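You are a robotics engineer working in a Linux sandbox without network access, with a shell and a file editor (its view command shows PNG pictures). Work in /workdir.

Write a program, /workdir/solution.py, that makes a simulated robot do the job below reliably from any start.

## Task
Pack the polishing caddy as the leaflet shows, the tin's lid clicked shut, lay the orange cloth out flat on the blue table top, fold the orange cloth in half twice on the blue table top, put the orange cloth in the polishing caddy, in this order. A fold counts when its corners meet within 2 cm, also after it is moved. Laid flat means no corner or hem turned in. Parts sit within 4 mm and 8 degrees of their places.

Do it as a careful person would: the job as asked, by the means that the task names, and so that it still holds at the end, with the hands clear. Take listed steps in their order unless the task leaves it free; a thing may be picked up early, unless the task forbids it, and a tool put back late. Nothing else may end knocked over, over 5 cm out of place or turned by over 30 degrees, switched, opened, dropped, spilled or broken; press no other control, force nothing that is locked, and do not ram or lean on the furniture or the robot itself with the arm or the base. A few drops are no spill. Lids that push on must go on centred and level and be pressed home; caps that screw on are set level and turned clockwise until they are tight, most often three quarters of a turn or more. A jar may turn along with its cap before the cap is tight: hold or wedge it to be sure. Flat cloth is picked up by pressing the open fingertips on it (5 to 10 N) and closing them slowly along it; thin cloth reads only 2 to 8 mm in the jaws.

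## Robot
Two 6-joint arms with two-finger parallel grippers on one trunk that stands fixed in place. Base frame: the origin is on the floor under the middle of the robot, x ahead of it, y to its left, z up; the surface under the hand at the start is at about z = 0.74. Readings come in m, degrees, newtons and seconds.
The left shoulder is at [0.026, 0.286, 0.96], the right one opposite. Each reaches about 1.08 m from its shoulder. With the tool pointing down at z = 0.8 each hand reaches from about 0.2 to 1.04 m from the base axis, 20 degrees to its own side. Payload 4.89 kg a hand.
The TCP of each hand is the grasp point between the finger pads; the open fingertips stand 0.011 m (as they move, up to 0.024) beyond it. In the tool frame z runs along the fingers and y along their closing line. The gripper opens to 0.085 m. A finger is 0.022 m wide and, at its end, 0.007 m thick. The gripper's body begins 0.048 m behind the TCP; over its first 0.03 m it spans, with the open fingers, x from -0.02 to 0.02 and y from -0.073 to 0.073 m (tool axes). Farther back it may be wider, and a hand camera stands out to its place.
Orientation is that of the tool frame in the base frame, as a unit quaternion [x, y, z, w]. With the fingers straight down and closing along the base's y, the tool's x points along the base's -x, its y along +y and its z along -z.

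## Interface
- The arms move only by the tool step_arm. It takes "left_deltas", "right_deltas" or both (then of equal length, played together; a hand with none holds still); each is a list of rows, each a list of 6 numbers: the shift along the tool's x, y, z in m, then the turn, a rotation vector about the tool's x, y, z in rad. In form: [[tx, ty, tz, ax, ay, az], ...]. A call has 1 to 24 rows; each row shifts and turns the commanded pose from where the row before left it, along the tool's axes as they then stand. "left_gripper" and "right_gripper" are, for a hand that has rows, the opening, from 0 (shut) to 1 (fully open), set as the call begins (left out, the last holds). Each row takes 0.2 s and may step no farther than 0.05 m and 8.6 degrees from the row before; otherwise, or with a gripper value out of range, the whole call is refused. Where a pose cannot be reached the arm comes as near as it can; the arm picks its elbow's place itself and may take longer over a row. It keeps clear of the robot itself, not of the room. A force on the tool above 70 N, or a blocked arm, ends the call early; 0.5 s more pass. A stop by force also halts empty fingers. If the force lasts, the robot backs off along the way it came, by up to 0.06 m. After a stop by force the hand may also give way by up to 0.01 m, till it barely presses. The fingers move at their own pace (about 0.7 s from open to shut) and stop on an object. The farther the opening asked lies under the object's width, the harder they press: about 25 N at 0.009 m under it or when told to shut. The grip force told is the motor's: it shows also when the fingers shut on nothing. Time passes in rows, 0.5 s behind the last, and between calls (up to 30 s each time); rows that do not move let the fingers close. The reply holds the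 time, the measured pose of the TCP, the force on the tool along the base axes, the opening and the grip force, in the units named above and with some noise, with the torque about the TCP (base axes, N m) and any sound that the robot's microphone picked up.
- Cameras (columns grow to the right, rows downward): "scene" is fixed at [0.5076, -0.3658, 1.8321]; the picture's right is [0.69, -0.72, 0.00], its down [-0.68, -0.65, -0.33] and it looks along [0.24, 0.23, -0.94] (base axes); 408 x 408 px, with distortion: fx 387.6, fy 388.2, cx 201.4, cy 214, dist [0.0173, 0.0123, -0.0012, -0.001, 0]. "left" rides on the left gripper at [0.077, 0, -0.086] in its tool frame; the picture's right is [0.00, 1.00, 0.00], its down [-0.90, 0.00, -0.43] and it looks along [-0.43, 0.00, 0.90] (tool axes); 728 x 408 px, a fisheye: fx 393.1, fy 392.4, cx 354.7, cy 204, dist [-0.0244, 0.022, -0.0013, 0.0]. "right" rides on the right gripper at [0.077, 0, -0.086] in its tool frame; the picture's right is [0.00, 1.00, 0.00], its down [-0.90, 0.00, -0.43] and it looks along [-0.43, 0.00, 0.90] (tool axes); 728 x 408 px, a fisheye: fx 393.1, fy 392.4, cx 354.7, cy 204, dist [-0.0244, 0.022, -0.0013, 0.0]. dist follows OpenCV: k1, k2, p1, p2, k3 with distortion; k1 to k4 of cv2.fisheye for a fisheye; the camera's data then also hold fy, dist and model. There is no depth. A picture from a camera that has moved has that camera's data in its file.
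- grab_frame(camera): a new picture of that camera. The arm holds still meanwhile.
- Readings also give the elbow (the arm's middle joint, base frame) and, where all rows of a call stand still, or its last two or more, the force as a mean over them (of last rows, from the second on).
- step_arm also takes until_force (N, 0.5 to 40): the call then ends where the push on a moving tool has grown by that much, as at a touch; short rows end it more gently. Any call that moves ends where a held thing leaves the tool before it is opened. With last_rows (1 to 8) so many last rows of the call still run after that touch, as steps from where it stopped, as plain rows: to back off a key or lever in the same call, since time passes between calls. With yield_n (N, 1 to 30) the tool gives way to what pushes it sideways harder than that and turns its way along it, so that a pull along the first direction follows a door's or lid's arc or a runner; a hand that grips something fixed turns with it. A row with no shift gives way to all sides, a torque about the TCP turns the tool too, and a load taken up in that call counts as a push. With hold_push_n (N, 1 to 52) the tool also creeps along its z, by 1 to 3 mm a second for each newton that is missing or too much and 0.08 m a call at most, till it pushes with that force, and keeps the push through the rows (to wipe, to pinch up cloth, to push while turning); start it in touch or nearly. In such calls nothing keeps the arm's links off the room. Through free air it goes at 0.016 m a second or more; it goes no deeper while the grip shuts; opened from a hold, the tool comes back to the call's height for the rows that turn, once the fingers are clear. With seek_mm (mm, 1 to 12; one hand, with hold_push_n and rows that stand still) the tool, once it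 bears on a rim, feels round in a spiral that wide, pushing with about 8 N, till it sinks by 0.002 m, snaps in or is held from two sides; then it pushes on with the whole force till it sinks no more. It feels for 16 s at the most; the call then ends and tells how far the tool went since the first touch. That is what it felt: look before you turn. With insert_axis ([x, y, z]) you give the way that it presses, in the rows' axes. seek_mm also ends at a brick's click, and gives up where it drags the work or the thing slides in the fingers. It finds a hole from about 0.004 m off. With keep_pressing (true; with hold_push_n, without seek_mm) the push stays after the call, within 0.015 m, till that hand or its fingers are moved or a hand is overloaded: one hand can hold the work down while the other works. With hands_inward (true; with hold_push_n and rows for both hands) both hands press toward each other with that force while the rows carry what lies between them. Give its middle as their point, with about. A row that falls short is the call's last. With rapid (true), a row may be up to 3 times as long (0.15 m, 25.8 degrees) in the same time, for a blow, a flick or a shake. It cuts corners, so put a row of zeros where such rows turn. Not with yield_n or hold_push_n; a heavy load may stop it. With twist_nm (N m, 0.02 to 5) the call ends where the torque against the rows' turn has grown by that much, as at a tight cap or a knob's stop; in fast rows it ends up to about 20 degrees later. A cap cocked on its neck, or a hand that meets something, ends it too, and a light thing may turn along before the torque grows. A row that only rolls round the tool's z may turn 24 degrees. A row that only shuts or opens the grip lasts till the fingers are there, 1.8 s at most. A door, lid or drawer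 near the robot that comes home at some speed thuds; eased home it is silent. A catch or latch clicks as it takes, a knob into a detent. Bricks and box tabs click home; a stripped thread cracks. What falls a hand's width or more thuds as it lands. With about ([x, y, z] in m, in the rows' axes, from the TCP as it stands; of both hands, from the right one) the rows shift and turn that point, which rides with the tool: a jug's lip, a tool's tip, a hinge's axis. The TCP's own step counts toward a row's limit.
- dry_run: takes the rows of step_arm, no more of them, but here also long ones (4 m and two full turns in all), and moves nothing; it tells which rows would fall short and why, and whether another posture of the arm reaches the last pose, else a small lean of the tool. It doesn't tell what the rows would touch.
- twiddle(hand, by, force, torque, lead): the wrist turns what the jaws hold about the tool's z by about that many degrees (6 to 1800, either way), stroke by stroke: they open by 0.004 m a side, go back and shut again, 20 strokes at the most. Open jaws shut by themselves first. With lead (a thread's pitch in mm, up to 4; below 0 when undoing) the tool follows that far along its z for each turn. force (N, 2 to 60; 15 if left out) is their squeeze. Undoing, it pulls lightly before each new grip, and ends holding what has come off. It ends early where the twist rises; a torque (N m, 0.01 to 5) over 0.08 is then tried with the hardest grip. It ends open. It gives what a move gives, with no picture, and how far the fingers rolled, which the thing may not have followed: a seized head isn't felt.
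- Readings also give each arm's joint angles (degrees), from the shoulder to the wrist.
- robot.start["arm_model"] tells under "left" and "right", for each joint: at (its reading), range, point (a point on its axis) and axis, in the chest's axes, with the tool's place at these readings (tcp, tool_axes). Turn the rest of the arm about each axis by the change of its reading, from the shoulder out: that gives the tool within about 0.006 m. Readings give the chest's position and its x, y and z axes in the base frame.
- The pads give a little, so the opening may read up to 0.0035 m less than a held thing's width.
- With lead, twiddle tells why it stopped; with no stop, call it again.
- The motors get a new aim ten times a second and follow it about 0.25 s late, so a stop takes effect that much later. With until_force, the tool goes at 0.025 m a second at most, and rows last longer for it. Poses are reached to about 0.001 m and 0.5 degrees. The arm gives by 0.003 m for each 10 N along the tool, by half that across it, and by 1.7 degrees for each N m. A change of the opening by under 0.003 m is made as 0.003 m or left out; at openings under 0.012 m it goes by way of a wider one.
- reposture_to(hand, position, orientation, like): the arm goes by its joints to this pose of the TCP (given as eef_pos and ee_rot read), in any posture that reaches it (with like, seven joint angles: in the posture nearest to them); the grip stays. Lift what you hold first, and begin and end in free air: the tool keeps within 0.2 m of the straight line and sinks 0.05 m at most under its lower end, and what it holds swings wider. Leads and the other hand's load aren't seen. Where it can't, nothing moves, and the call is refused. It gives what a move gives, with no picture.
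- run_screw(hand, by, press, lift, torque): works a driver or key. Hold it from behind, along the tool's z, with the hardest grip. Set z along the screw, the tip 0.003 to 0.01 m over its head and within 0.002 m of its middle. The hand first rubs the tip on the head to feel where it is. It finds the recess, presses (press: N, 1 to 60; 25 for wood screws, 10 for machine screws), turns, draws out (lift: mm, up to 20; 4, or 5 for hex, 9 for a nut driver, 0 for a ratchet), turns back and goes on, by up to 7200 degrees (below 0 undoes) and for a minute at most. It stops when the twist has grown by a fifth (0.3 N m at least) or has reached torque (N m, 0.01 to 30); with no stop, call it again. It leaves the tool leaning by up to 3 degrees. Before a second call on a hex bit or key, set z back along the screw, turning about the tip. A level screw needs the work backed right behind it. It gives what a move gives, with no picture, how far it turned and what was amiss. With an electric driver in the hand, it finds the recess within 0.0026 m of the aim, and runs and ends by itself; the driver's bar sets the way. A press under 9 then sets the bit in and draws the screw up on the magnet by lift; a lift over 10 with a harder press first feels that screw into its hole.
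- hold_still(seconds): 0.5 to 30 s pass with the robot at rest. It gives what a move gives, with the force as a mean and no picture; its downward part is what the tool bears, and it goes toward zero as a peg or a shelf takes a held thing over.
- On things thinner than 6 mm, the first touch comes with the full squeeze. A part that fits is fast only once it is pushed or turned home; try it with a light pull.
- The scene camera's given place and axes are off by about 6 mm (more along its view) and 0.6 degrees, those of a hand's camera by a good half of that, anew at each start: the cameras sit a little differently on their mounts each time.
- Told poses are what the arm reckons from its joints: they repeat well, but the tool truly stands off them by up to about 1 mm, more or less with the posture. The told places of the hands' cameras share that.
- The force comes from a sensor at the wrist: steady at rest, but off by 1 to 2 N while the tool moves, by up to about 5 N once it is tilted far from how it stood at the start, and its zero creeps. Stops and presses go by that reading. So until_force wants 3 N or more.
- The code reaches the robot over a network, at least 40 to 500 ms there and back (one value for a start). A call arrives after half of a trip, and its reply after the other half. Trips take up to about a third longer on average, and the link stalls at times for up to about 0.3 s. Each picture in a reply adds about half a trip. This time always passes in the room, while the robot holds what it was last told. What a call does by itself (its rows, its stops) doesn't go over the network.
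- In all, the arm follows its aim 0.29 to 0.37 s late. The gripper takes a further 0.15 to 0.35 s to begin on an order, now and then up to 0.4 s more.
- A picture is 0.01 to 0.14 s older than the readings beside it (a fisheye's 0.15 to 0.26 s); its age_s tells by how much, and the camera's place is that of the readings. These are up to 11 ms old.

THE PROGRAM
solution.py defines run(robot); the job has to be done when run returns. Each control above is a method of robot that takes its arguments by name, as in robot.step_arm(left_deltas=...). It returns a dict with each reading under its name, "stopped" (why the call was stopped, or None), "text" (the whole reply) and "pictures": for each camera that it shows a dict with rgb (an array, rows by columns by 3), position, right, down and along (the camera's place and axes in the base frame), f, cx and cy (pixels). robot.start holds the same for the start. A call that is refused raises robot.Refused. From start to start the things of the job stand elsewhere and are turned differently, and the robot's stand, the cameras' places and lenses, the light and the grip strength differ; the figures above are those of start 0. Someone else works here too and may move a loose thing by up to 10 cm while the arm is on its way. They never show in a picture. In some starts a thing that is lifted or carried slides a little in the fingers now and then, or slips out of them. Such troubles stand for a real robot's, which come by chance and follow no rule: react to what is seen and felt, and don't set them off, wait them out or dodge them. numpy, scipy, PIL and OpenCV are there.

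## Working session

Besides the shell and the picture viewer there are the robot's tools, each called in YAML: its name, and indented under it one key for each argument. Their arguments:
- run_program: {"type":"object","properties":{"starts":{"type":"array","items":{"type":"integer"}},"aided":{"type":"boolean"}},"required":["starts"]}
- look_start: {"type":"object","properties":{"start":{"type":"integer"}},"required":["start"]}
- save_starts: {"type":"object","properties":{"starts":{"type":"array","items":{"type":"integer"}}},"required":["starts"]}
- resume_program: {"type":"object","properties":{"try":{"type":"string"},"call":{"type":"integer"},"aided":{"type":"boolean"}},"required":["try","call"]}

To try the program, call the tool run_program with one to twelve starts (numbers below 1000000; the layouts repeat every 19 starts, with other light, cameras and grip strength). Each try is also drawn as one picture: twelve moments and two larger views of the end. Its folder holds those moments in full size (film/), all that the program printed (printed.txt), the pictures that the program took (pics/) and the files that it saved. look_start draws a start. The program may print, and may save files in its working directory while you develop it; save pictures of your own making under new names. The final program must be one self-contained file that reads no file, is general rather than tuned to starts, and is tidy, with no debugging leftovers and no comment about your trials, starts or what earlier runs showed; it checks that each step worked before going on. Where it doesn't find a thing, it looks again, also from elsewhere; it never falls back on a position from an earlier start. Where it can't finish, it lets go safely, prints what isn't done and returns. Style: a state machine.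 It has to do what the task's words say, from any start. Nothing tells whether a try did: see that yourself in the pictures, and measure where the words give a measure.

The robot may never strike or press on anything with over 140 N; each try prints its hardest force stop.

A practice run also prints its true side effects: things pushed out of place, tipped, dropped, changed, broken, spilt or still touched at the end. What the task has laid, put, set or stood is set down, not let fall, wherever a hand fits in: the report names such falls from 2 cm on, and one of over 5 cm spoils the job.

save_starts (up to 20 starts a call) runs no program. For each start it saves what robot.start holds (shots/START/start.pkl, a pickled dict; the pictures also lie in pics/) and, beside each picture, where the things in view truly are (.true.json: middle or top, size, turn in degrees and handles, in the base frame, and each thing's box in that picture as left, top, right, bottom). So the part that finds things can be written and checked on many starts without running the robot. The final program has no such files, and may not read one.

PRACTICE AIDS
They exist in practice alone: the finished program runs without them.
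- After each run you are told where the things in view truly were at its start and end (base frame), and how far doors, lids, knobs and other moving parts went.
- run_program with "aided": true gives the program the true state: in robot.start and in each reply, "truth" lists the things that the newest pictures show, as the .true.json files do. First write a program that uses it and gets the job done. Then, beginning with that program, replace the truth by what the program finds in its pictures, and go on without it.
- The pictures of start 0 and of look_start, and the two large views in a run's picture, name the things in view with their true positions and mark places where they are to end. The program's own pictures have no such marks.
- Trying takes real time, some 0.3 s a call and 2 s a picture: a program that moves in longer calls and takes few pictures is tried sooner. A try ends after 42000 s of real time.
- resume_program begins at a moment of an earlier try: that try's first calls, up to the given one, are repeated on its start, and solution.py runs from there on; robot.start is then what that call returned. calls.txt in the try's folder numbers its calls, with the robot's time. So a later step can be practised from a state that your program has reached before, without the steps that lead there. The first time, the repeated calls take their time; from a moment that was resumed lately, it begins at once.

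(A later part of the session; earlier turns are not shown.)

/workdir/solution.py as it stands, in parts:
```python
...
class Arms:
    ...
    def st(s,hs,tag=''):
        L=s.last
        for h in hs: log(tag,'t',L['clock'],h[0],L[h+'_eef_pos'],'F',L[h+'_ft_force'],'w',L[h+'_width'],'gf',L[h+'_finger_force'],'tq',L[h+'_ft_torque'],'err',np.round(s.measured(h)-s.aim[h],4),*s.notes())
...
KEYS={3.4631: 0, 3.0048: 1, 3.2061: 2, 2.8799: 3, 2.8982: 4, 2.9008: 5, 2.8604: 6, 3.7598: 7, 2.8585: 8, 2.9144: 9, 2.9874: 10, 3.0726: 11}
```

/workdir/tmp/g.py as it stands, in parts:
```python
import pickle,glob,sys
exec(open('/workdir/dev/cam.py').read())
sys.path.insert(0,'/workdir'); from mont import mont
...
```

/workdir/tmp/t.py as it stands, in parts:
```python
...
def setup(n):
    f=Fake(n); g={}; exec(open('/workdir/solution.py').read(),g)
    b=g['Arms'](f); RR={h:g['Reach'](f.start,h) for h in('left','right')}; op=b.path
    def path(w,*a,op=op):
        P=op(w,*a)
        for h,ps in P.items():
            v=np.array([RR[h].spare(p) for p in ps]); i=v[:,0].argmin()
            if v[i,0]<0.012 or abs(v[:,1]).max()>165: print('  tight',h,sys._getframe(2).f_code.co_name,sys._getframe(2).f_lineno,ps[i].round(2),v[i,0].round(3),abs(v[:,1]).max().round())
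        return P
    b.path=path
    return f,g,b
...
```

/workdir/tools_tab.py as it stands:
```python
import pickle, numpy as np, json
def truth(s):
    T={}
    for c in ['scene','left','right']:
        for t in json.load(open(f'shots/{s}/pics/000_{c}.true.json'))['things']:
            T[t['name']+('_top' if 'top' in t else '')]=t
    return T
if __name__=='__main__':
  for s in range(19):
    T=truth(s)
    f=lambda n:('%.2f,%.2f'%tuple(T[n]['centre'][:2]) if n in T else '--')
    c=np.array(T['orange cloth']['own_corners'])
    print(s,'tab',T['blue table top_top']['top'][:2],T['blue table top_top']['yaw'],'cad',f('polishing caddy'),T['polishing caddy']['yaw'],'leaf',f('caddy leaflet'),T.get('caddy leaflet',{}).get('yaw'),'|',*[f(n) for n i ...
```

View /workdir/tmp/m.png

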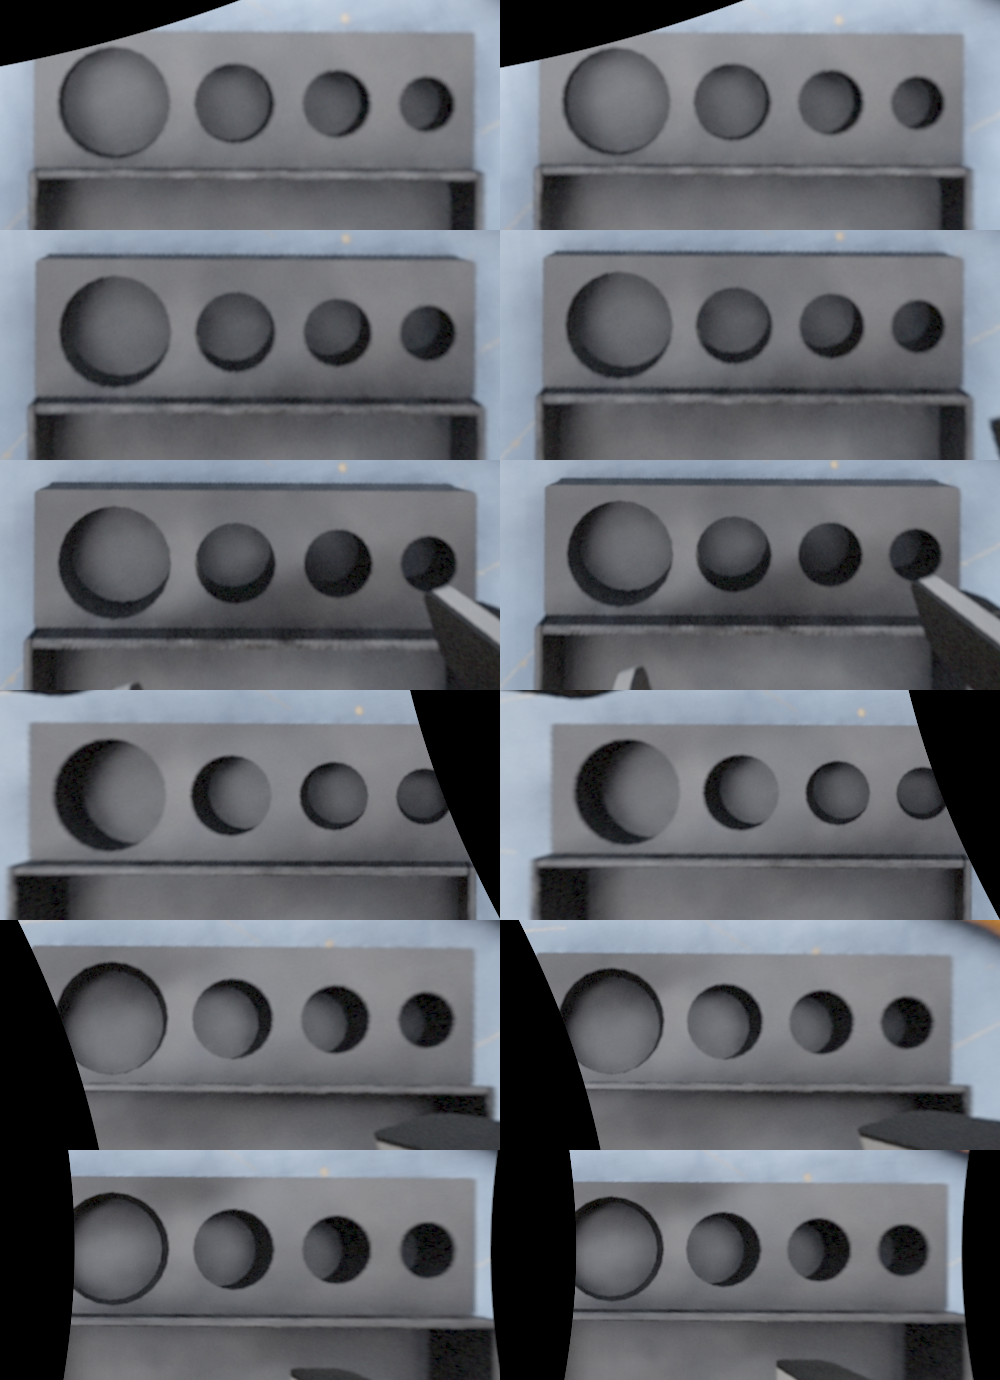

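```bash
cd /workdir; mkdir -p src
cat > src/motion.py <<'EOF'
"""Packs the polishing caddy, lays the cloth flat, folds it twice and lays it in the caddy's tray."""
from collections import namedtuple

import cv2
import numpy as np
from scipy.optimize import least_squares
from scipy.spatial.transform import Rotation

X, Y, Z = np.eye(3)
HANDS = ("left", "right")
TABLE = 0.74                      # height of the table top
FULL = 0.085                      # widest opening of the jaws
TIP = 0.0245                      # how far the shut fingertips stand beyond the TCP
DOWN = np.diag([-1.0, 1.0, -1.0])


class Trouble(Exception):
    """A step did not work out."""


# ---------------------------------------------------------------- geometry
# A pose is [x, y, z, yaw, lean_x, lean_y]: the TCP, the roll about the fingers and how many
# degrees the fingers lean from straight down toward the base's x and y.

def norm(v):
    return np.linalg.norm(v, axis=-1)


def unit(v):
    return np.asarray(v, float) / norm(v)


def at(v, z):
    return np.array([v[0], v[1], z], float)


def flat(v):
    return at(v, 0.0)


def heading(v):
    return np.degrees(np.arctan2(v[1], v[0]))


def toward(angle):
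    return np.array([np.cos(np.radians(angle)), np.sin(np.radians(angle)), 0.0])


def wrap(angle, period=360.0):
    return (angle + period / 2) % period - period / 2


def spin(degrees):
    return cv2.Rodrigues(np.radians(np.asarray(degrees, float)))[0]


def turn(angle):
    return spin(Z * angle)


def tip_reach(opening):
    """How far the fingertips stand beyond the TCP at this opening."""
    return TIP - 0.057 * (0.9956 - np.sqrt(1 - (opening / 0.114 - 0.094) ** 2))


def axes(pose):
    return spin([pose[5], -pose[4], 0.0]) @ turn(pose[3]) @ DOWN


def pose_at(point, yaw=0.0, lean=(0.0, 0.0), back=0.0):
    """The pose whose TCP stands `back` behind the point."""
    pose = np.array([*point, yaw, lean[0], lean[1]], float)
    pose[:3] -= axes(pose)[:, 2] * back
    return pose


def pose_of(point, frame, near_yaw, back=0.0):
    """As pose_at, for tool axes given as a matrix."""
    side = np.hypot(*frame[:2, 2])
    lean = frame[:2, 2] * np.degrees(np.arctan2(side, -frame[2, 2])) / max(side, 1e-9)
    yaw = heading((spin([-lean[1], lean[0], 0.0]) @ frame @ DOWN)[:, 0])
    return pose_at(point, near_yaw + wrap(yaw - near_yaw), lean, back)


def shifted(pose, by):
    return np.r_[pose[:3] + by, pose[3:]]


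def box_points(xs, ys, zs):
    return np.stack(np.meshgrid(xs, ys, zs), -1).reshape(-1, 3)


def hand_points(opening):
    """Points on the outside of the fingers, the gripper, its camera and the wrist, in tool axes."""
    half, tip = opening / 2, tip_reach(opening)
    side = np.vstack([box_points([-0.011, 0, 0.011], [half, half + 0.008], [tip, tip - 0.018]),
                      box_points([-0.014, 0.014], [half, half + 0.02], [tip - 0.038]),
                      box_points([-0.02, 0, 0.02], [0.02, 0.035, 0.05 + half / 2], [-0.04, -0.07])])
    ring = np.array([toward(a) for a in range(0, 360, 30)])
    return np.vstack([side, side * [1, -1, 1],
                      box_points([0.058, 0.077, 0.096], [-0.018, 0.018], [-0.068, -0.1]),
                      box_points([-0.06], [-0.025, 0.025], [-0.08, -0.13]),
                      *[ring * r - Z * z for r, z in ((0.04, 0.078), (0.045, 0.13), (0.06, 0.19), (0.065, 0.26))]])


def clearance(points, posts):
    """Least gap between points and upright posts, given as rows of x, y, radius and top."""
    if not len(posts):
        return 1.0
    beside = norm(points[:, None, :2] - posts[:, :2]) - posts[:, 2]
    return np.maximum(beside, points[:, None, 2] - posts[:, 3]).min()


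# ---------------------------------------------------------------- the arms

class Reach:
    """Tells from the arm's model whether it can take a pose."""

    def __init__(self, start, hand):
        model = start["arm_model"][hand]
        p, normal = np.array(model["point"]), np.array(model["axis"][1])
        span = lambda a, b: norm((a - b) - normal * ((a - b) @ normal))
        self.base = p[0] + start["chest position"]
        self.offset = (p[5] - p[0]) @ normal
        self.length = span(p[3], p[1]) + span(p[4], p[3])
        self.link = span(at(p[6], p[5][2]), p[5])
        self.hand = p[5][2] - model["tcp"][2]

    def spare(self, pose):
        """Length that the arm has to spare at this pose; below zero if the wrist cannot roll so far."""
        x, _, z = axes(pose).T
        wrist = pose[:3] - self.hand * z - self.base
        plane = heading(wrist) - np.degrees(np.arcsin(np.clip(self.offset / np.hypot(*wrist[:2]), -1, 1)))
        out = toward(plane)
        u = unit([-z[2], z @ out])
        back = -u[0] * out - u[1] * Z
        roll = np.degrees(np.arctan2(np.cross(x, back) @ z, back @ x))
        roll = pose[3] - plane + wrap(roll - pose[3] + plane)
        stretch = np.hypot(*(np.array([wrist @ out, wrist[2]]) - self.link * u))
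        return min(self.length - stretch, (170 - abs(roll)) * 0.002, (np.hypot(*wrist[:2]) - 0.22))


class Arms:
    """Moves the hands through poses in the base frame and keeps the newest readings."""

    def __init__(self, robot):
        self.robot, self.last = robot, robot.start
        self.reach = {h: Reach(robot.start, h) for h in HANDS}
        self.aim = {h: np.zeros(6) for h in HANDS}
        self.aim = {h: self.measured(h) for h in HANDS}
        self.adrift = set()       # hands whose aim is only estimated, after a stop or a push

    def measured(self, hand):
        frame = Rotation.from_quat(self.last[hand + "_ee_rot"]).as_matrix()
        return pose_of(self.last[hand + "_eef_pos"], frame, self.aim[hand][3])

    def force(self, hand):
        return np.array(self.last[hand + "_ft_force"])

    def width(self, hand):
        return self.last[hand + "_width"]

    def path(self, waypoints, step, angle):
        now = {h: self.aim[h] for h in waypoints[0]}
        path = {h: [] for h in now}
        for goal in waypoints:
            count = max(max(norm((goal[h] - now[h])[:3]) / step, norm((goal[h] - now[h])[3:]) / angle) for h in now)
            for h in now:
                path[h] += list(np.linspace(now[h], goal[h], max(1, int(np.ceil(count - 1e-6))) + 1)[1:])
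            now = goal
        return path

    def rows(self, hand, poses):
        return [[*map(float, axes(a).T @ (b - a)[:3]), *map(float, Rotation.from_matrix(axes(a).T @ axes(b)).as_rotvec())]
                for a, b in zip([self.aim[hand]] + poses, poses)]

    def move(self, *waypoints, step=0.048, angle=8.0, grip=None, **options):
        """Goes through waypoints ({hand: pose}). Returns False if the robot stopped it on the way."""
        path = self.path(waypoints, step, angle)
        for first in range(0, len(next(iter(path.values()))), 24):
            part = {h: poses[first:first + 24] for h, poses in path.items()}
            orders = {h + "_deltas": self.rows(h, poses) for h, poses in part.items()}
            if grip is not None:
                orders.update({h + "_gripper": float(np.clip(grip / FULL, 0, 1)) for h in part})
            self.last = self.robot.step_arm(**orders, **options)
            short = "out of reach" in self.last["text"]
            for h, poses in part.items():
                self.keep_track(h, poses[-1], short or self.last["stopped"] or "seek_mm" in options, "hold_push_n" in options)
            if short:
                raise Trouble("an arm could not reach a pose")
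            if self.last["stopped"]:
                return False
        return True

    def keep_track(self, hand, goal, cut_short, pushed):
        self.aim[hand] = goal
        seen, give = self.measured(hand), 0.0003 * self.force(hand)
        loaded = norm(self.force(hand)) > 3
        if cut_short:
            self.aim[hand] = shifted(seen, -give * loaded)
            self.adrift.add(hand)
        elif pushed:
            along = axes(seen)[:, 2]
            self.aim[hand] = shifted(goal, along * (((seen - goal)[:3] - give) @ along))
            self.adrift.add(hand)
        elif hand in self.adrift and not loaded:
            self.aim[hand] = seen
            self.adrift.discard(hand)

    def go(self, *waypoints, **options):
        """A move through free air, which nothing should stop."""
        if not self.move(*waypoints, **options):
            raise Trouble(self.last["stopped"])

    def stay(self, hands, rows=1, **options):
        return self.move(*[{h: self.aim[h] for h in hands}] * rows, **options)

    def nudge(self, hands, by, **options):
        return self.move({h: shifted(self.aim[h], by) for h in hands}, **options)
EOF
cat > dev/hook.py <<'EOF'

import pickle, traceback, time
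_f=open('log.txt','w')
def log(*a):
    print(*[np.round(x,4).tolist() if isinstance(x,np.ndarray) else (round(float(x),4) if isinstance(x,float) else x) for x in a],file=_f,flush=True)
def things(r):
    return {x['name']+('_top' if 'top' in x else ''):x for x in (r.get('truth') or [])}
class Spy:
    def __init__(s,robot): s.r=robot; s.start=robot.start; s.Refused=robot.Refused; s.n=0; s.last=robot.start; s.T=things(robot.start); s.calls=0
    def who(s):
        import sys; f=sys._getframe(2); n=[]
        while f and len(n)<2:
            if f.f_code.co_name not in('move','go','stay','nudge','look','<lambda>','<listcomp>','<dictcomp>'): n.append(f.f_code.co_name)
            f=f.f_back
        return n[1]+'.'+n[0]
    def step_arm(s,**k):
        L=s.last=s.r.step_arm(**k); s.calls+=1; s.T.update(things(L))
        hs=[h for h in HANDS if h+'_deltas' in k]
        notes=[l[:230] for l in L['text'].split('\n') if not l.startswith(('left_','right_','clock','chest','stops so')) and 'joints allow' not in l]
        log(f'#{s.calls} t{L["clock"]}',s.who(),len(k[hs[0]+'_deltas']),{a:(round(v,2) if isinstance(v,float) else v) for a,v in k.items() if 'deltas' not in a and 'axis' not in a},*[f"{h[0]} {L[h+'_eef_pos']} F{L[h+'_ft_force']} w{L[h+'_width']}" for h in hs],*notes)
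        return L
    def dry_run(s,**k): s.calls+=1; return s.r.dry_run(**k)
    def hold_still(s,**k): s.calls+=1; return s.r.hold_still(**k)
    def grab_frame(s,camera):
        r=s.r.grab_frame(camera=camera); s.calls+=1; s.T.update(things(r)); tag=s.who().split('.')[1]
        d=dict(r['pictures'][camera]); d['truth']=things(r); d['all']=dict(s.T); d['reading']={k:v for k,v in s.last.items() if k not in('pictures','truth','text','arm_model')}
        name=f'p{s.n:02d}_{tag}_{camera[0]}'; cv2.imwrite(name+'.png',np.asarray(d.pop('rgb'))[...,::-1]); pickle.dump(d,open(name+'.pkl','wb')); s.n+=1
        log(f'#{s.calls} pic',name)
        return r
EOF
cat > src/pack.py <<'EOF'


# ---------------------------------------------------------------- the things

# width, height: of the part; grip: height of the fingertips over its foot; well: where it goes along the row
Part = namedtuple("Part", "width height grip well")
PARTS = {"wax tin": Part(0.054, 0.034, 0.020, -0.070),
         "wax tin lid": Part(0.056, 0.013, 0.002, -0.070),
         "polish bottle": Part(0.038, 0.096, 0.034, -0.010),
         "tire shine bottle": Part(0.032, 0.086, 0.029, 0.041),
         "glass cleaner bottle": Part(0.026, 0.076, 0.028, 0.0865)}
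TIN, LID = list(PARTS)[:2]
WELL_ROW = 0.1055                 # the caddy's own y of its wells
FLOOR, BLOCK, RIM = TABLE + 0.004, TABLE + 0.020, TABLE + 0.030
PARK = {"left": pose_at([0.42, 0.58, 1.0]), "right": pose_at([0.50, -0.45, 1.0])}
OTHER = {"left": "right", "right": "left"}


def on_caddy(caddy, points):
    """From the caddy's own x and y, and a height, to the base frame. caddy is [x, y, yaw]."""
    return np.asarray(points, float) @ turn(caddy[2]).T + flat(caddy)


def seat(caddy, name):
    return on_caddy(caddy, [PARTS[name].well, WELL_ROW, FLOOR + (0.023 if name == LID else 0.0)])


def outline(corners, gap=0.012):
    return np.vstack([np.linspace(a, b, int(norm(b - a) / gap) + 2) for a, b in zip(corners, np.roll(corners, -1, 0))])


def rectangle(x0, x1, y0, y1, z):
    return np.array([[x0, y0, z], [x1, y0, z], [x1, y1, z], [x0, y1, z]])


def as_posts(points, radius):
    return np.insert(np.reshape(points, (-1, 3)), 2, radius, axis=1)


def holding(name, foot, yaw, tilt):
    """The hand's pose on a part that stands at foot; tilt leans the fingers about their closing line."""
    part, sine = PARTS[name], np.sin(np.radians(tilt))
    pad = min(0.018, (part.height - part.grip) / 2)
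    tips = foot + Z * (part.grip + 0.011 * abs(sine)) + toward(yaw) * pad * sine
    return pose_at(tips, yaw, toward(yaw)[:2] * tilt, tip_reach(part.width))


def wide(name):
    return min(FULL, PARTS[name].width + 0.026)
EOF
cat > dev/p1.py <<'EOF'

class Job:
    def __init__(s,robot,V):
        s.robot=robot; s.arms=Arms(robot); s.V=V; s.parts={}; s.packed=[]
    def look(s,cam): return s.robot.grab_frame(camera=cam)
    def truth(s):
        T=s.robot.T; K=T['polishing caddy']; s.caddy=np.array([*K['centre'][:2],K['yaw']])
        for n in PARTS: s.parts[n]=np.array(T[n]['centre'])-Z*PARTS[n].height/2
        s.edge=T['blue table top_top']['top'][0]-0.39; s.cloth=np.array(T['orange cloth']['corners'])
        L=T.get('caddy leaflet'); s.leaf=np.zeros((0,4))
        if L: s.leaf=np.vstack([as_posts(outline(rectangle(-.21,.21,-d,d,z),0.03)@turn(L['yaw']).T+flat(L['centre']),0.01) for d,z in((.09,.80),(.06,.89),(.03,1.0))])
    def survey(s):
        s.arms.go({h:at_ for h,at_ in(('left',pose_at([0.56,0.28,1.02])),('right',pose_at([0.56,-0.33,1.02])))})
        for h in HANDS: s.look(h)
        for a in(1,-1):
            s.arms.go({'left':pose_at([0.60,0.28-0.07*a,1.02],80*a),'right':pose_at([0.60,-0.33-0.07*a,1.02],80*a)})
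            for h in HANDS: s.look(h)
        s.look('scene'); s.truth()
    def posts(s,but=()):
        rows=[[*s.parts[n][:2],PARTS[n].width/2,s.parts[n][2]+PARTS[n].height] for n in s.parts if n not in but]
        tray=outline(on_caddy(s.caddy,rectangle(-0.1075,0.1075,-0.138,0.0685,RIM)),0.006)
        block=outline(on_caddy(s.caddy,rectangle(-0.105,0.105,0.075,0.135,BLOCK-0.002)))
        cloth=outline(s.cloth*[1,1,0]+Z*(TABLE+0.006))
        return np.vstack([rows,as_posts(tray,0.002),as_posts(block,0.005),as_posts(cloth,0.003),s.leaf])
    def best_yaw(s,h,name,foot,tilt,opening,rise,near):
        posts=s.posts((name,TIN) if name==LID and foot[2]>BLOCK else (name,)); posts=posts[norm(posts[:,:2]-foot[:2])<0.3]
        hull=hand_points(opening); best=(np.inf,None)
        for yaw in range(-195,226,15):
            P=holding(name,foot,yaw,tilt)
            if min(s.arms.reach[h].spare(P),s.arms.reach[h].spare(shifted(P,Z*rise)))<0.012: continue
            pts=hull@axes(P).T+P[:3]; gap=clearance(pts,posts)
            if gap<0.002: continue
            cost=abs(yaw-near)/90+0.02/min(gap,0.03)+max(0,-P[4])/10
            if cost<best[0]: best=(cost,yaw)
        return best
    def plan(s,h,name,foot,goal):
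        best=(np.inf,)
        for tilt in(0,10,-10,20,-20,30,-30):
            if abs(tilt)>s.V['tilt'] and h=='right' and foot[1]>0.1 and s.moved!=name: continue
            c,yaw=s.best_yaw(h,name,foot,tilt,wide(name),0.11,10)
            if yaw is None: continue
            c2,yaw2=s.best_yaw(h,name,goal,tilt,PARTS[name].width+0.012,0.09,yaw*0.5)
            if c+c2+abs(tilt)/6<best[0]: best=(c+c2+abs(tilt)/6,tilt,yaw,yaw2)
        return best
    def spot(s,name):
        posts=s.posts((name,)); r=PARTS[name].width/2; C=[]
        for p in box_points(np.arange(s.edge+0.06,s.edge+0.36,0.03),np.arange(-0.3,0.36,0.03),[TABLE]):
            if cv2.pointPolygonTest(s.cloth[:,:2].astype(np.float32),tuple(p[:2]),False)>0 or norm(p[:2]-s.caddy[:2])<0.15: continue
            gap=clearance(p[None],posts)-r
            if gap<0.02 or min(s.arms.reach[h].spare(holding(name,p+Z*0.11,0,0)) for h in HANDS)<0.02: continue
            C.append((norm(p-s.parts[name])+norm(p-seat(s.caddy,name))+0.01/min(gap,0.06),p))
        for c,p in sorted(C,key=lambda c:c[0])[:12]:
            if s.plan('right',name,p,seat(s.caddy,name))[0]<20:
                pl=s.plan('left',name,s.parts[name],p)
                if pl[0]<30: return p,pl
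        raise Trouble('no spot')
    def travel(s,h,goal,name=None,grip=None):
        A=s.arms; o=OTHER[h]; start=A.aim[h]; posts=s.posts((name,)); hull=hand_points(A.width(h) if grip is None else max(grip,A.width(h)))
        if name: hull=np.vstack([hull,s.load])
        best=(np.inf,)
        for z in np.arange(0.80,1.02,0.02):
          for via in(0,0.1):
            a,b=start.copy(),goal.copy(); a[2]=max(a[2],z); b[2]=max(b[2],z); m=shifted((a+b)/2,-X*via)
            line=np.vstack([np.linspace(a,m,int(norm((a-m)[:3])/0.02)+2),np.linspace(m,b,int(norm((b-m)[:3])/0.02)+2)])
            gap=min(clearance(hull@axes(p).T+p[:3],posts) for p in line); sp=min(A.reach[h].spare(p) for p in line[::2])
            cost=z+via+10*max(0,0.015-gap)*10+100*max(0,0.005-sp)
            if cost<best[0]: best=(cost,a,m,b,gap,sp)
          if best[0]<z+0.02: break
        log('travel',h,best[1][2],best[3][2],best[4],best[5])
        W=[w for w in(best[1],best[2],best[3],goal)]; W=[w for w,p in zip(W,[start]+W) if norm(w-p)>1e-4] or [goal]
        if norm(A.aim[o]-PARK[o])>0.01:
            up=A.aim[o].copy(); up[2]=max(up[2],0.93)
            if norm((A.aim[o]-goal)[:3])<0.55 or up[2]>A.aim[o][2]: A.go({o:(up+PARK[o]*0.15)/1.15},{o:PARK[o]},grip=FULL)
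            else: A.go({o:PARK[o],h:W.pop(0)})
        if W: A.go(*[{h:w} for w in W],grip=grip)
    def pick(s,h,name,goal,pl):
        A=s.arms; part=PARTS[name]
        for _ in range(3):
            c,tilt,yaw,yaw2=pl; foot=s.parts[name]; log('pick',h,name,foot,pl)
            s.travel(h,shifted(holding(name,foot,yaw,tilt),Z*0.10),grip=wide(name))
            s.look(h); s.truth()
            if norm(foot-s.parts[name])<0.008: break
            log('MOVED',name); pl=s.plan(h,name,s.parts[name],goal)
            if pl[0]>50: return False
        P=holding(name,s.parts[name],yaw,tilt)
        A.go({h:shifted(P,Z*(part.height-part.grip+0.006))},step=0.03)
        A.go({h:P},until_force=6)
        A.stay([h],1,grip=part.width-0.012)
        if abs(A.width(h)-part.width)>0.007: raise Trouble('missed')
        ring=np.array([toward(a) for a in range(0,360,45)])*part.width/2
        s.load=(ring+s.parts[name]-P[:3])@axes(P); s.tilt=tilt
        return True
    def set_down(s,h,name,foot,yaw):
        A=s.arms; P=holding(name,foot,yaw,s.tilt)
        s.travel(h,shifted(P,Z*0.04),name); s.look(h)
        A.go({h:shifted(P,Z*0.008)},step=0.02); A.move({h:shifted(P,-Z*0.012)},until_force=4,step=0.004)
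        s.let_go(h,name); s.look(h); s.truth(); log('set',name,s.parts[name]-foot,s.robot.T[name].get('tilt'))
    def let_go(s,h,name):
        A=s.arms; A.stay([h],1,grip=PARTS[name].width+0.012); A.nudge([h],Z*(PARTS[name].height-PARTS[name].grip+0.035),step=0.025)
    def insert(s,name):
        A=s.arms; h='right'
        for _ in range(3):
            foot=seat(s.caddy,name); c,yaw=s.best_yaw(h,name,foot,s.tilt,PARTS[name].width+0.012,0.09,A.aim[h][3]*0.5); log('insert',name,c,yaw)
            s.travel(h,shifted(holding(name,foot,yaw,s.tilt),Z*0.06),name); s.look(h); s.truth()
            if norm(foot-seat(s.caddy,name))<0.008: break
            log('MOVED caddy')
        off=s.V['err']*toward(np.random.default_rng(int(foot[0]*1e4)).uniform(0,360))
        foot=seat(s.caddy,name); P=holding(name,foot+off,yaw,s.tilt); log('inhand',name,s.parts[name]-(A.aim[h]-holding(name,np.zeros(3),yaw,s.tilt))[:3],s.robot.T[name].get('tilt'),'off',off)
        A.go({h:shifted(P,Z*(0.017 if name==LID else 0.022))},step=0.02); A.move({h:shifted(P,-Z*0.008)},until_force=4,step=0.004)
        high=lambda:A.measured(h)[2]-P[2]; log('high',high()); down=(axes(P).T@-Z).tolist()
        if high()>0.008:
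            A.stay([h],2,hold_push_n=10,seek_mm=5,insert_axis=down); log('high',high(),(A.measured(h)-P)[:2])
        if name==LID:
            if s.V['press']=='hold':
                A.stay([h],6,hold_push_n=48,insert_axis=down); log('high',high())
                A.nudge([h],Z*0.012); s.let_go(h,name)
            else:
                s.let_go(h,name); s.look(h); s.truth(); log('lid',s.parts[name]-foot,s.robot.T[name].get('tilt'))
                Q=pose_at(foot+Z*0.013,yaw,toward(yaw)[:2]*min(abs(s.tilt),10)*np.sign(s.tilt),TIP)
                A.go({h:shifted(Q,Z*0.03)},grip=0); A.go({h:shifted(Q,Z*0.012)}); A.move({h:shifted(Q,-Z*0.01)},until_force=4,step=0.004)
                A.stay([h],6,hold_push_n=48); A.nudge([h],Z*0.06,grip=FULL)
        else: s.let_go(h,name)
        s.look(h); s.truth(); log('RESULT',name,s.parts[name]-seat(s.caddy,name),s.robot.T[name].get('tilt'),s.caddy)
    def pack(s,name):
        s.moved=None
        for _ in range(4):
            goal=seat(s.caddy,name); pl=s.plan('right',name,s.parts[name],goal)
            if pl[0]<20:
                if s.pick('right',name,goal,pl): s.insert(name); return
            else:
                p,pl=s.spot(name)
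                if s.pick('left',name,p,pl): s.set_down('left',name,p,pl[3]); s.moved=name
def run(robot):
    spy=Spy(robot); k=KEYS.get(round(float(robot.start['pictures']['scene']['position'].sum()),4),0)
    V=dict(tilt=(30,0,20)[k%3],press=('hold','tips')[k%2],err=(0,0.002,0.001,0.003)[k%4]); log(k,V)
    try:
        J=Job(spy,V); J.survey()
        for n in PARTS: J.pack(n)
        J.travel('right',pose_at(at(J.caddy,0.98)-X*0.05),grip=FULL); J.look('right'); J.look('scene')
    except Exception: log(traceback.format_exc()[-900:])
EOF
cat > mk.py <<'EOF'
import sys,pickle
S=[int(x) for x in sys.argv[1].split(',')]
K={round(float(pickle.load(open(f'shots/{s}/start.pkl','rb'))['pictures']['scene']['position'].sum()),4):i for i,s in enumerate(S)}
assert len(K)==len(S)
open('solution.py','w').write(''.join(open(f).read() for f in sys.argv[2:])+f'\nKEYS={K}\n')
EOF
cat > dev/fake2.py <<'EOF'
"""Kinematic stand-in with parts that follow the hand."""
import sys,pickle,json,os,copy,numpy as np
from scipy.spatial.transform import Rotation as R
sys.path.insert(0,'/workdir')
from tools_tab import truth
class Fake:
    class Refused(Exception): pass
    def __init__(s,n):
        os.chdir('/workdir'); s.start=pickle.load(open(f'shots/{n}/start.pkl','rb')); s.T=truth(n); s.start['truth']=copy.deepcopy(list(s.T.values())); os.makedirs('/workdir/tmp/f',exist_ok=True); os.chdir('/workdir/tmp/f')
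        s.st=dict(s.start); s.t=0; s.held={}
    def step_arm(s,**k):
        s.st=dict(s.st); n=0; stop=None; slow=0
        for h in('left','right'):
            if h+'_deltas' not in k: continue
            p=np.array(s.st[h+'_eef_pos']); Q=R.from_quat(s.st[h+'_ee_rot']); rows=k[h+'_deltas']; n=len(rows); assert 1<=n<=24
            if h+'_gripper' in k:
                w=k[h+'_gripper']*0.085; s.held.pop(h,None)
                for nm,t in s.T.items():
                    if ('tin' in nm or 'bottle' in nm) and np.linalg.norm(np.array(t['centre'])-p)<0.035 and w<t['size'][0]: s.held[h]=(nm,Q.inv().apply(np.array(t['centre'])-p)); w=t['size'][0]-0.001; break
                s.st[h+'_width']=w
            for r in rows:
                assert np.linalg.norm(r[:3])<=0.05 and np.degrees(np.linalg.norm(r[3:]))<=8.6,r
                p=p+Q.apply(r[:3]); Q=Q*R.from_rotvec(r[3:]); slow+=max(0.2,np.linalg.norm(r[:3])/0.025)
            if 'until_force' in k and h in s.held: p[2]+=0.008 if p[1]<-0.15 else 0.012; stop='touch'
            s.st[h+'_eef_pos']=p.round(4); s.st[h+'_ee_rot']=Q.as_quat()
            if h in s.held: s.T[s.held[h][0]]['centre']=(p+Q.apply(s.held[h][1])).round(4).tolist()
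        s.t+=(slow if 'until_force' in k else n*0.2)+0.8; s.st['clock']=round(s.t,1); s.st['stopped']=stop; s.st['text']=''; s.st['truth']=copy.deepcopy(list(s.T.values()))
        return s.st
    def grab_frame(s,camera): s.t+=0.4; return {'pictures':s.start['pictures'],'truth':copy.deepcopy(list(s.T.values())),'text':'','stopped':None}
    def hold_still(s,seconds): return s.st
EOF
cat > tmp/t2.py <<'EOF'
import sys,time; sys.path.insert(0,'/workdir/dev')
from fake2 import *
for n in map(int,sys.argv[1].split(',')):
    f=Fake(n); g={}; exec(open('/workdir/solution.py').read(),g); t=time.time(); g['run'](f); L=open('log.txt').read().split('\n')
    print(n,L[0],'sim',round(f.t),'cpu',round(time.time()-t),[(l.split()[1][0],l.split('(')[-1].replace(' ','')[-11:]) for l in L if l.startswith('pick')],[l for l in L if l.startswith('travel') and (float(l.split()[4])<0.012 or float(l.split()[5])<0.005)], L[-4:] if 'Traceback' in ''.join(L) or 'Error' in ''.join(L) or 'Trouble' in ''.join(L) else '')
EOF
python3 mk.py 0,1,2,3,4,5,7,10,11,12,14,17 src/motion.py dev/hook.py src/pack.py dev/p1.py; python3 tmp/t2.py 0,1,2,3,4,5,6,7,8,9,10,11,12,13,14,15,16,17,18
```

```text
0 0 {'tilt': 30, 'press': 'hold', 'err': 0} sim 140 cpu 5 [('r', '10,-15,-15)'), ('r', '1),30,15,0)'), ('r', '3),0,15,45)'), ('l', '58,0,15,45)'), ('r', '2),0,45,45)'), ('r', '1),0,15,75)')] [] 
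1 1 {'tilt': 0, 'press': 'tips', 'err': 0.002} sim 187 cpu 6 [('r', '1),0,15,75)'), ('l', '223,0,15,0)'), ('r', '),0,15,-75)'), ('r', '73),0,15,0)'), ('l', '223,0,15,0)'), ('r', '32),0,15,0)'), ('l', '223,0,15,0)'), ('r', '13),0,15,0)')] [] 
2 2 {'tilt': 20, 'press': 'hold', 'err': 0.001} sim 138 cpu 4 [('r', '),0,15,-30)'), ('r', '),0,15,-30)'), ('r', '),20,45,15)'), ('r', '),10,15,45)'), ('l', '223,0,15,0)'), ('r', '3),0,15,45)')] [] 
3 3 {'tilt': 30, 'press': 'tips', 'err': 0.003} sim 142 cpu 6 [('r', '35),0,0,60)'), ('l', '223,0,15,0)'), ('r', '2),0,15,60)'), ('r', '91),0,15,0)'), ('r', '),0,15,-15)'), ('r', ',10,45,-15)')] [] 
4 4 {'tilt': 0, 'press': 'hold', 'err': 0} sim 181 cpu 5 [('r', '6),0,15,30)'), ('l', '223,0,15,0)'), ('r', '5),0,15,45)'), ('l', '223,0,15,0)'), ('r', '),0,15,-15)'), ('r', '),0,15,-15)'), ('l', '223,0,15,0)'), ('r', '71),0,15,0)')] [] 
5 5 {'tilt': 20, 'press': 'tips', 'err': 0.002} sim 148 cpu 5 [('l', '223,0,15,0)'), ('r', '7),0,15,60)'), ('r', '2),0,75,75)'), ('r', '73),0,15,0)'), ('r', '),20,90,15)'), ('r', ',10,15,-15)')] [] 
6 0 {'tilt': 30, 'press': 'hold', 'err': 0} sim 141 cpu 6 [('l', '223,0,15,0)'), ('r', '7),0,15,45)'), ('r', '),20,45,60)'), ('r', '44),0,45,0)'), ('r', '5),20,30,0)'), ('r', '),0,15,-15)')] [] 
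7 6 {'tilt': 30, 'press': 'hold', 'err': 0.001} sim 164 cpu 5 [('r', '5),30,15,0)'), ('l', '779,20,0,0)'), ('r', '62),0,15,0)'), ('r', '7),0,0,-60)'), ('r', '9),0,15,90)'), ('l', '223,0,15,0)'), ('r', '3),0,15,90)')] [] 
8 0 {'tilt': 30, 'press': 'hold', 'err': 0} sim 114 cpu 3 [('r', '6),0,15,75)'), ('r', '),30,30,75)'), ('r', '8),20,15,0)'), ('r', '45),0,15,0)'), ('r', '97),0,15,0)')] [] 
9 0 {'tilt': 30, 'press': 'hold', 'err': 0} sim 150 cpu 5 [('r', '),0,15,-60)'), ('r', '),20,30,90)'), ('l', '223,0,15,0)'), ('r', '73),0,15,0)'), ('r', '),10,15,45)'), ('r', '),20,30,30)')] [] 
10 7 {'tilt': 0, 'press': 'tips', 'err': 0.003} sim 172 cpu 4 [('r', '3),0,15,15)'), ('r', '6),0,15,30)'), ('r', ',20,30,-30)'), ('l', '223,0,15,0)'), ('r', '),0,15,-60)'), ('l', '39),0,15,0)'), ('r', '),0,15,-60)')] [] 
11 8 {'tilt': 20, 'press': 'hold', 'err': 0} sim 204 cpu 6 [('l', '223,0,15,0)'), ('r', '47),0,15,0)'), ('l', '223,0,15,0)'), ('r', '62),0,15,0)'), ('l', '89,0,60,30)'), ('r', '),0,15,-45)'), ('l', '223,0,15,0)'), ('r', ',10,15,-45)'), ('r', '),0,15,-75)')] [] 
12 9 {'tilt': 30, 'press': 'tips', 'err': 0.002} sim 143 cpu 8 [('l', '8),0,30,15)'), ('r', '47),0,15,0)'), ('r', '563),0,0,0)'), ('r', ',20,15,-45)'), ('r', '0,-105,-45)'), ('r', '),20,45,75)')] [] 
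13 0 {'tilt': 30, 'press': 'hold', 'err': 0} sim 141 cpu 4 [('r', '9),0,75,60)'), ('r', '),20,75,75)'), ('r', '074),0,0,0)'), ('r', ',10,15,-15)'), ('l', '223,0,15,0)'), ('r', '75),0,15,0)')] [] 
14 10 {'tilt': 0, 'press': 'hold', 'err': 0.001} sim 184 cpu 5 [('l', '),10,30,15)'), ('r', '),0,-15,60)'), ('r', '6),0,45,60)'), ('l', '223,0,15,0)'), ('r', '73),0,15,0)'), ('l', '223,0,15,0)'), ('r', '),0,15,-15)'), ('r', '),0,15,-15)')] [] 
15 0 {'tilt': 30, 'press': 'hold', 'err': 0} sim 157 cpu 6 [('l', '178),0,0,0)'), ('r', '7),0,15,45)'), ('l', '9),0,15,15)'), ('r', '5),0,15,45)'), ('r', '05),0,90,0)'), ('r', '94),0,15,0)'), ('r', '20,-90,-60)')] [] 
16 0 {'tilt': 30, 'press': 'hold', 'err': 0} sim 168 cpu 5 [('r', ',20,30,-60)'), ('r', '),0,15,-60)'), ('l', '223,0,15,0)'), ('r', '73),0,15,0)'), ('l', '93,10,15,0)'), ('r', '32),0,15,0)'), ('r', '20,30,-135)')] [] 
17 11 {'tilt': 20, 'press': 'tips', 'err': 0.003} sim 151 cpu 4 [('r', '35),0,0,60)'), ('l', '223,0,15,0)'), ('r', '5),0,15,60)'), ('r', '199),0,0,0)'), ('r', '),0,15,-15)'), ('r', ',10,15,-15)')] [] 
18 0 {'tilt': 30, 'press': 'hold', 'err': 0} sim 160 cpu 5 [('l', '223,0,15,0)'), ('r', '5),0,15,45)'), ('r', '),10,15,60)'), ('r', '2),10,15,0)'), ('l', '4),10,15,0)'), ('r', '32),0,15,0)'), ('r', ',20,30,135)')] [] 
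```

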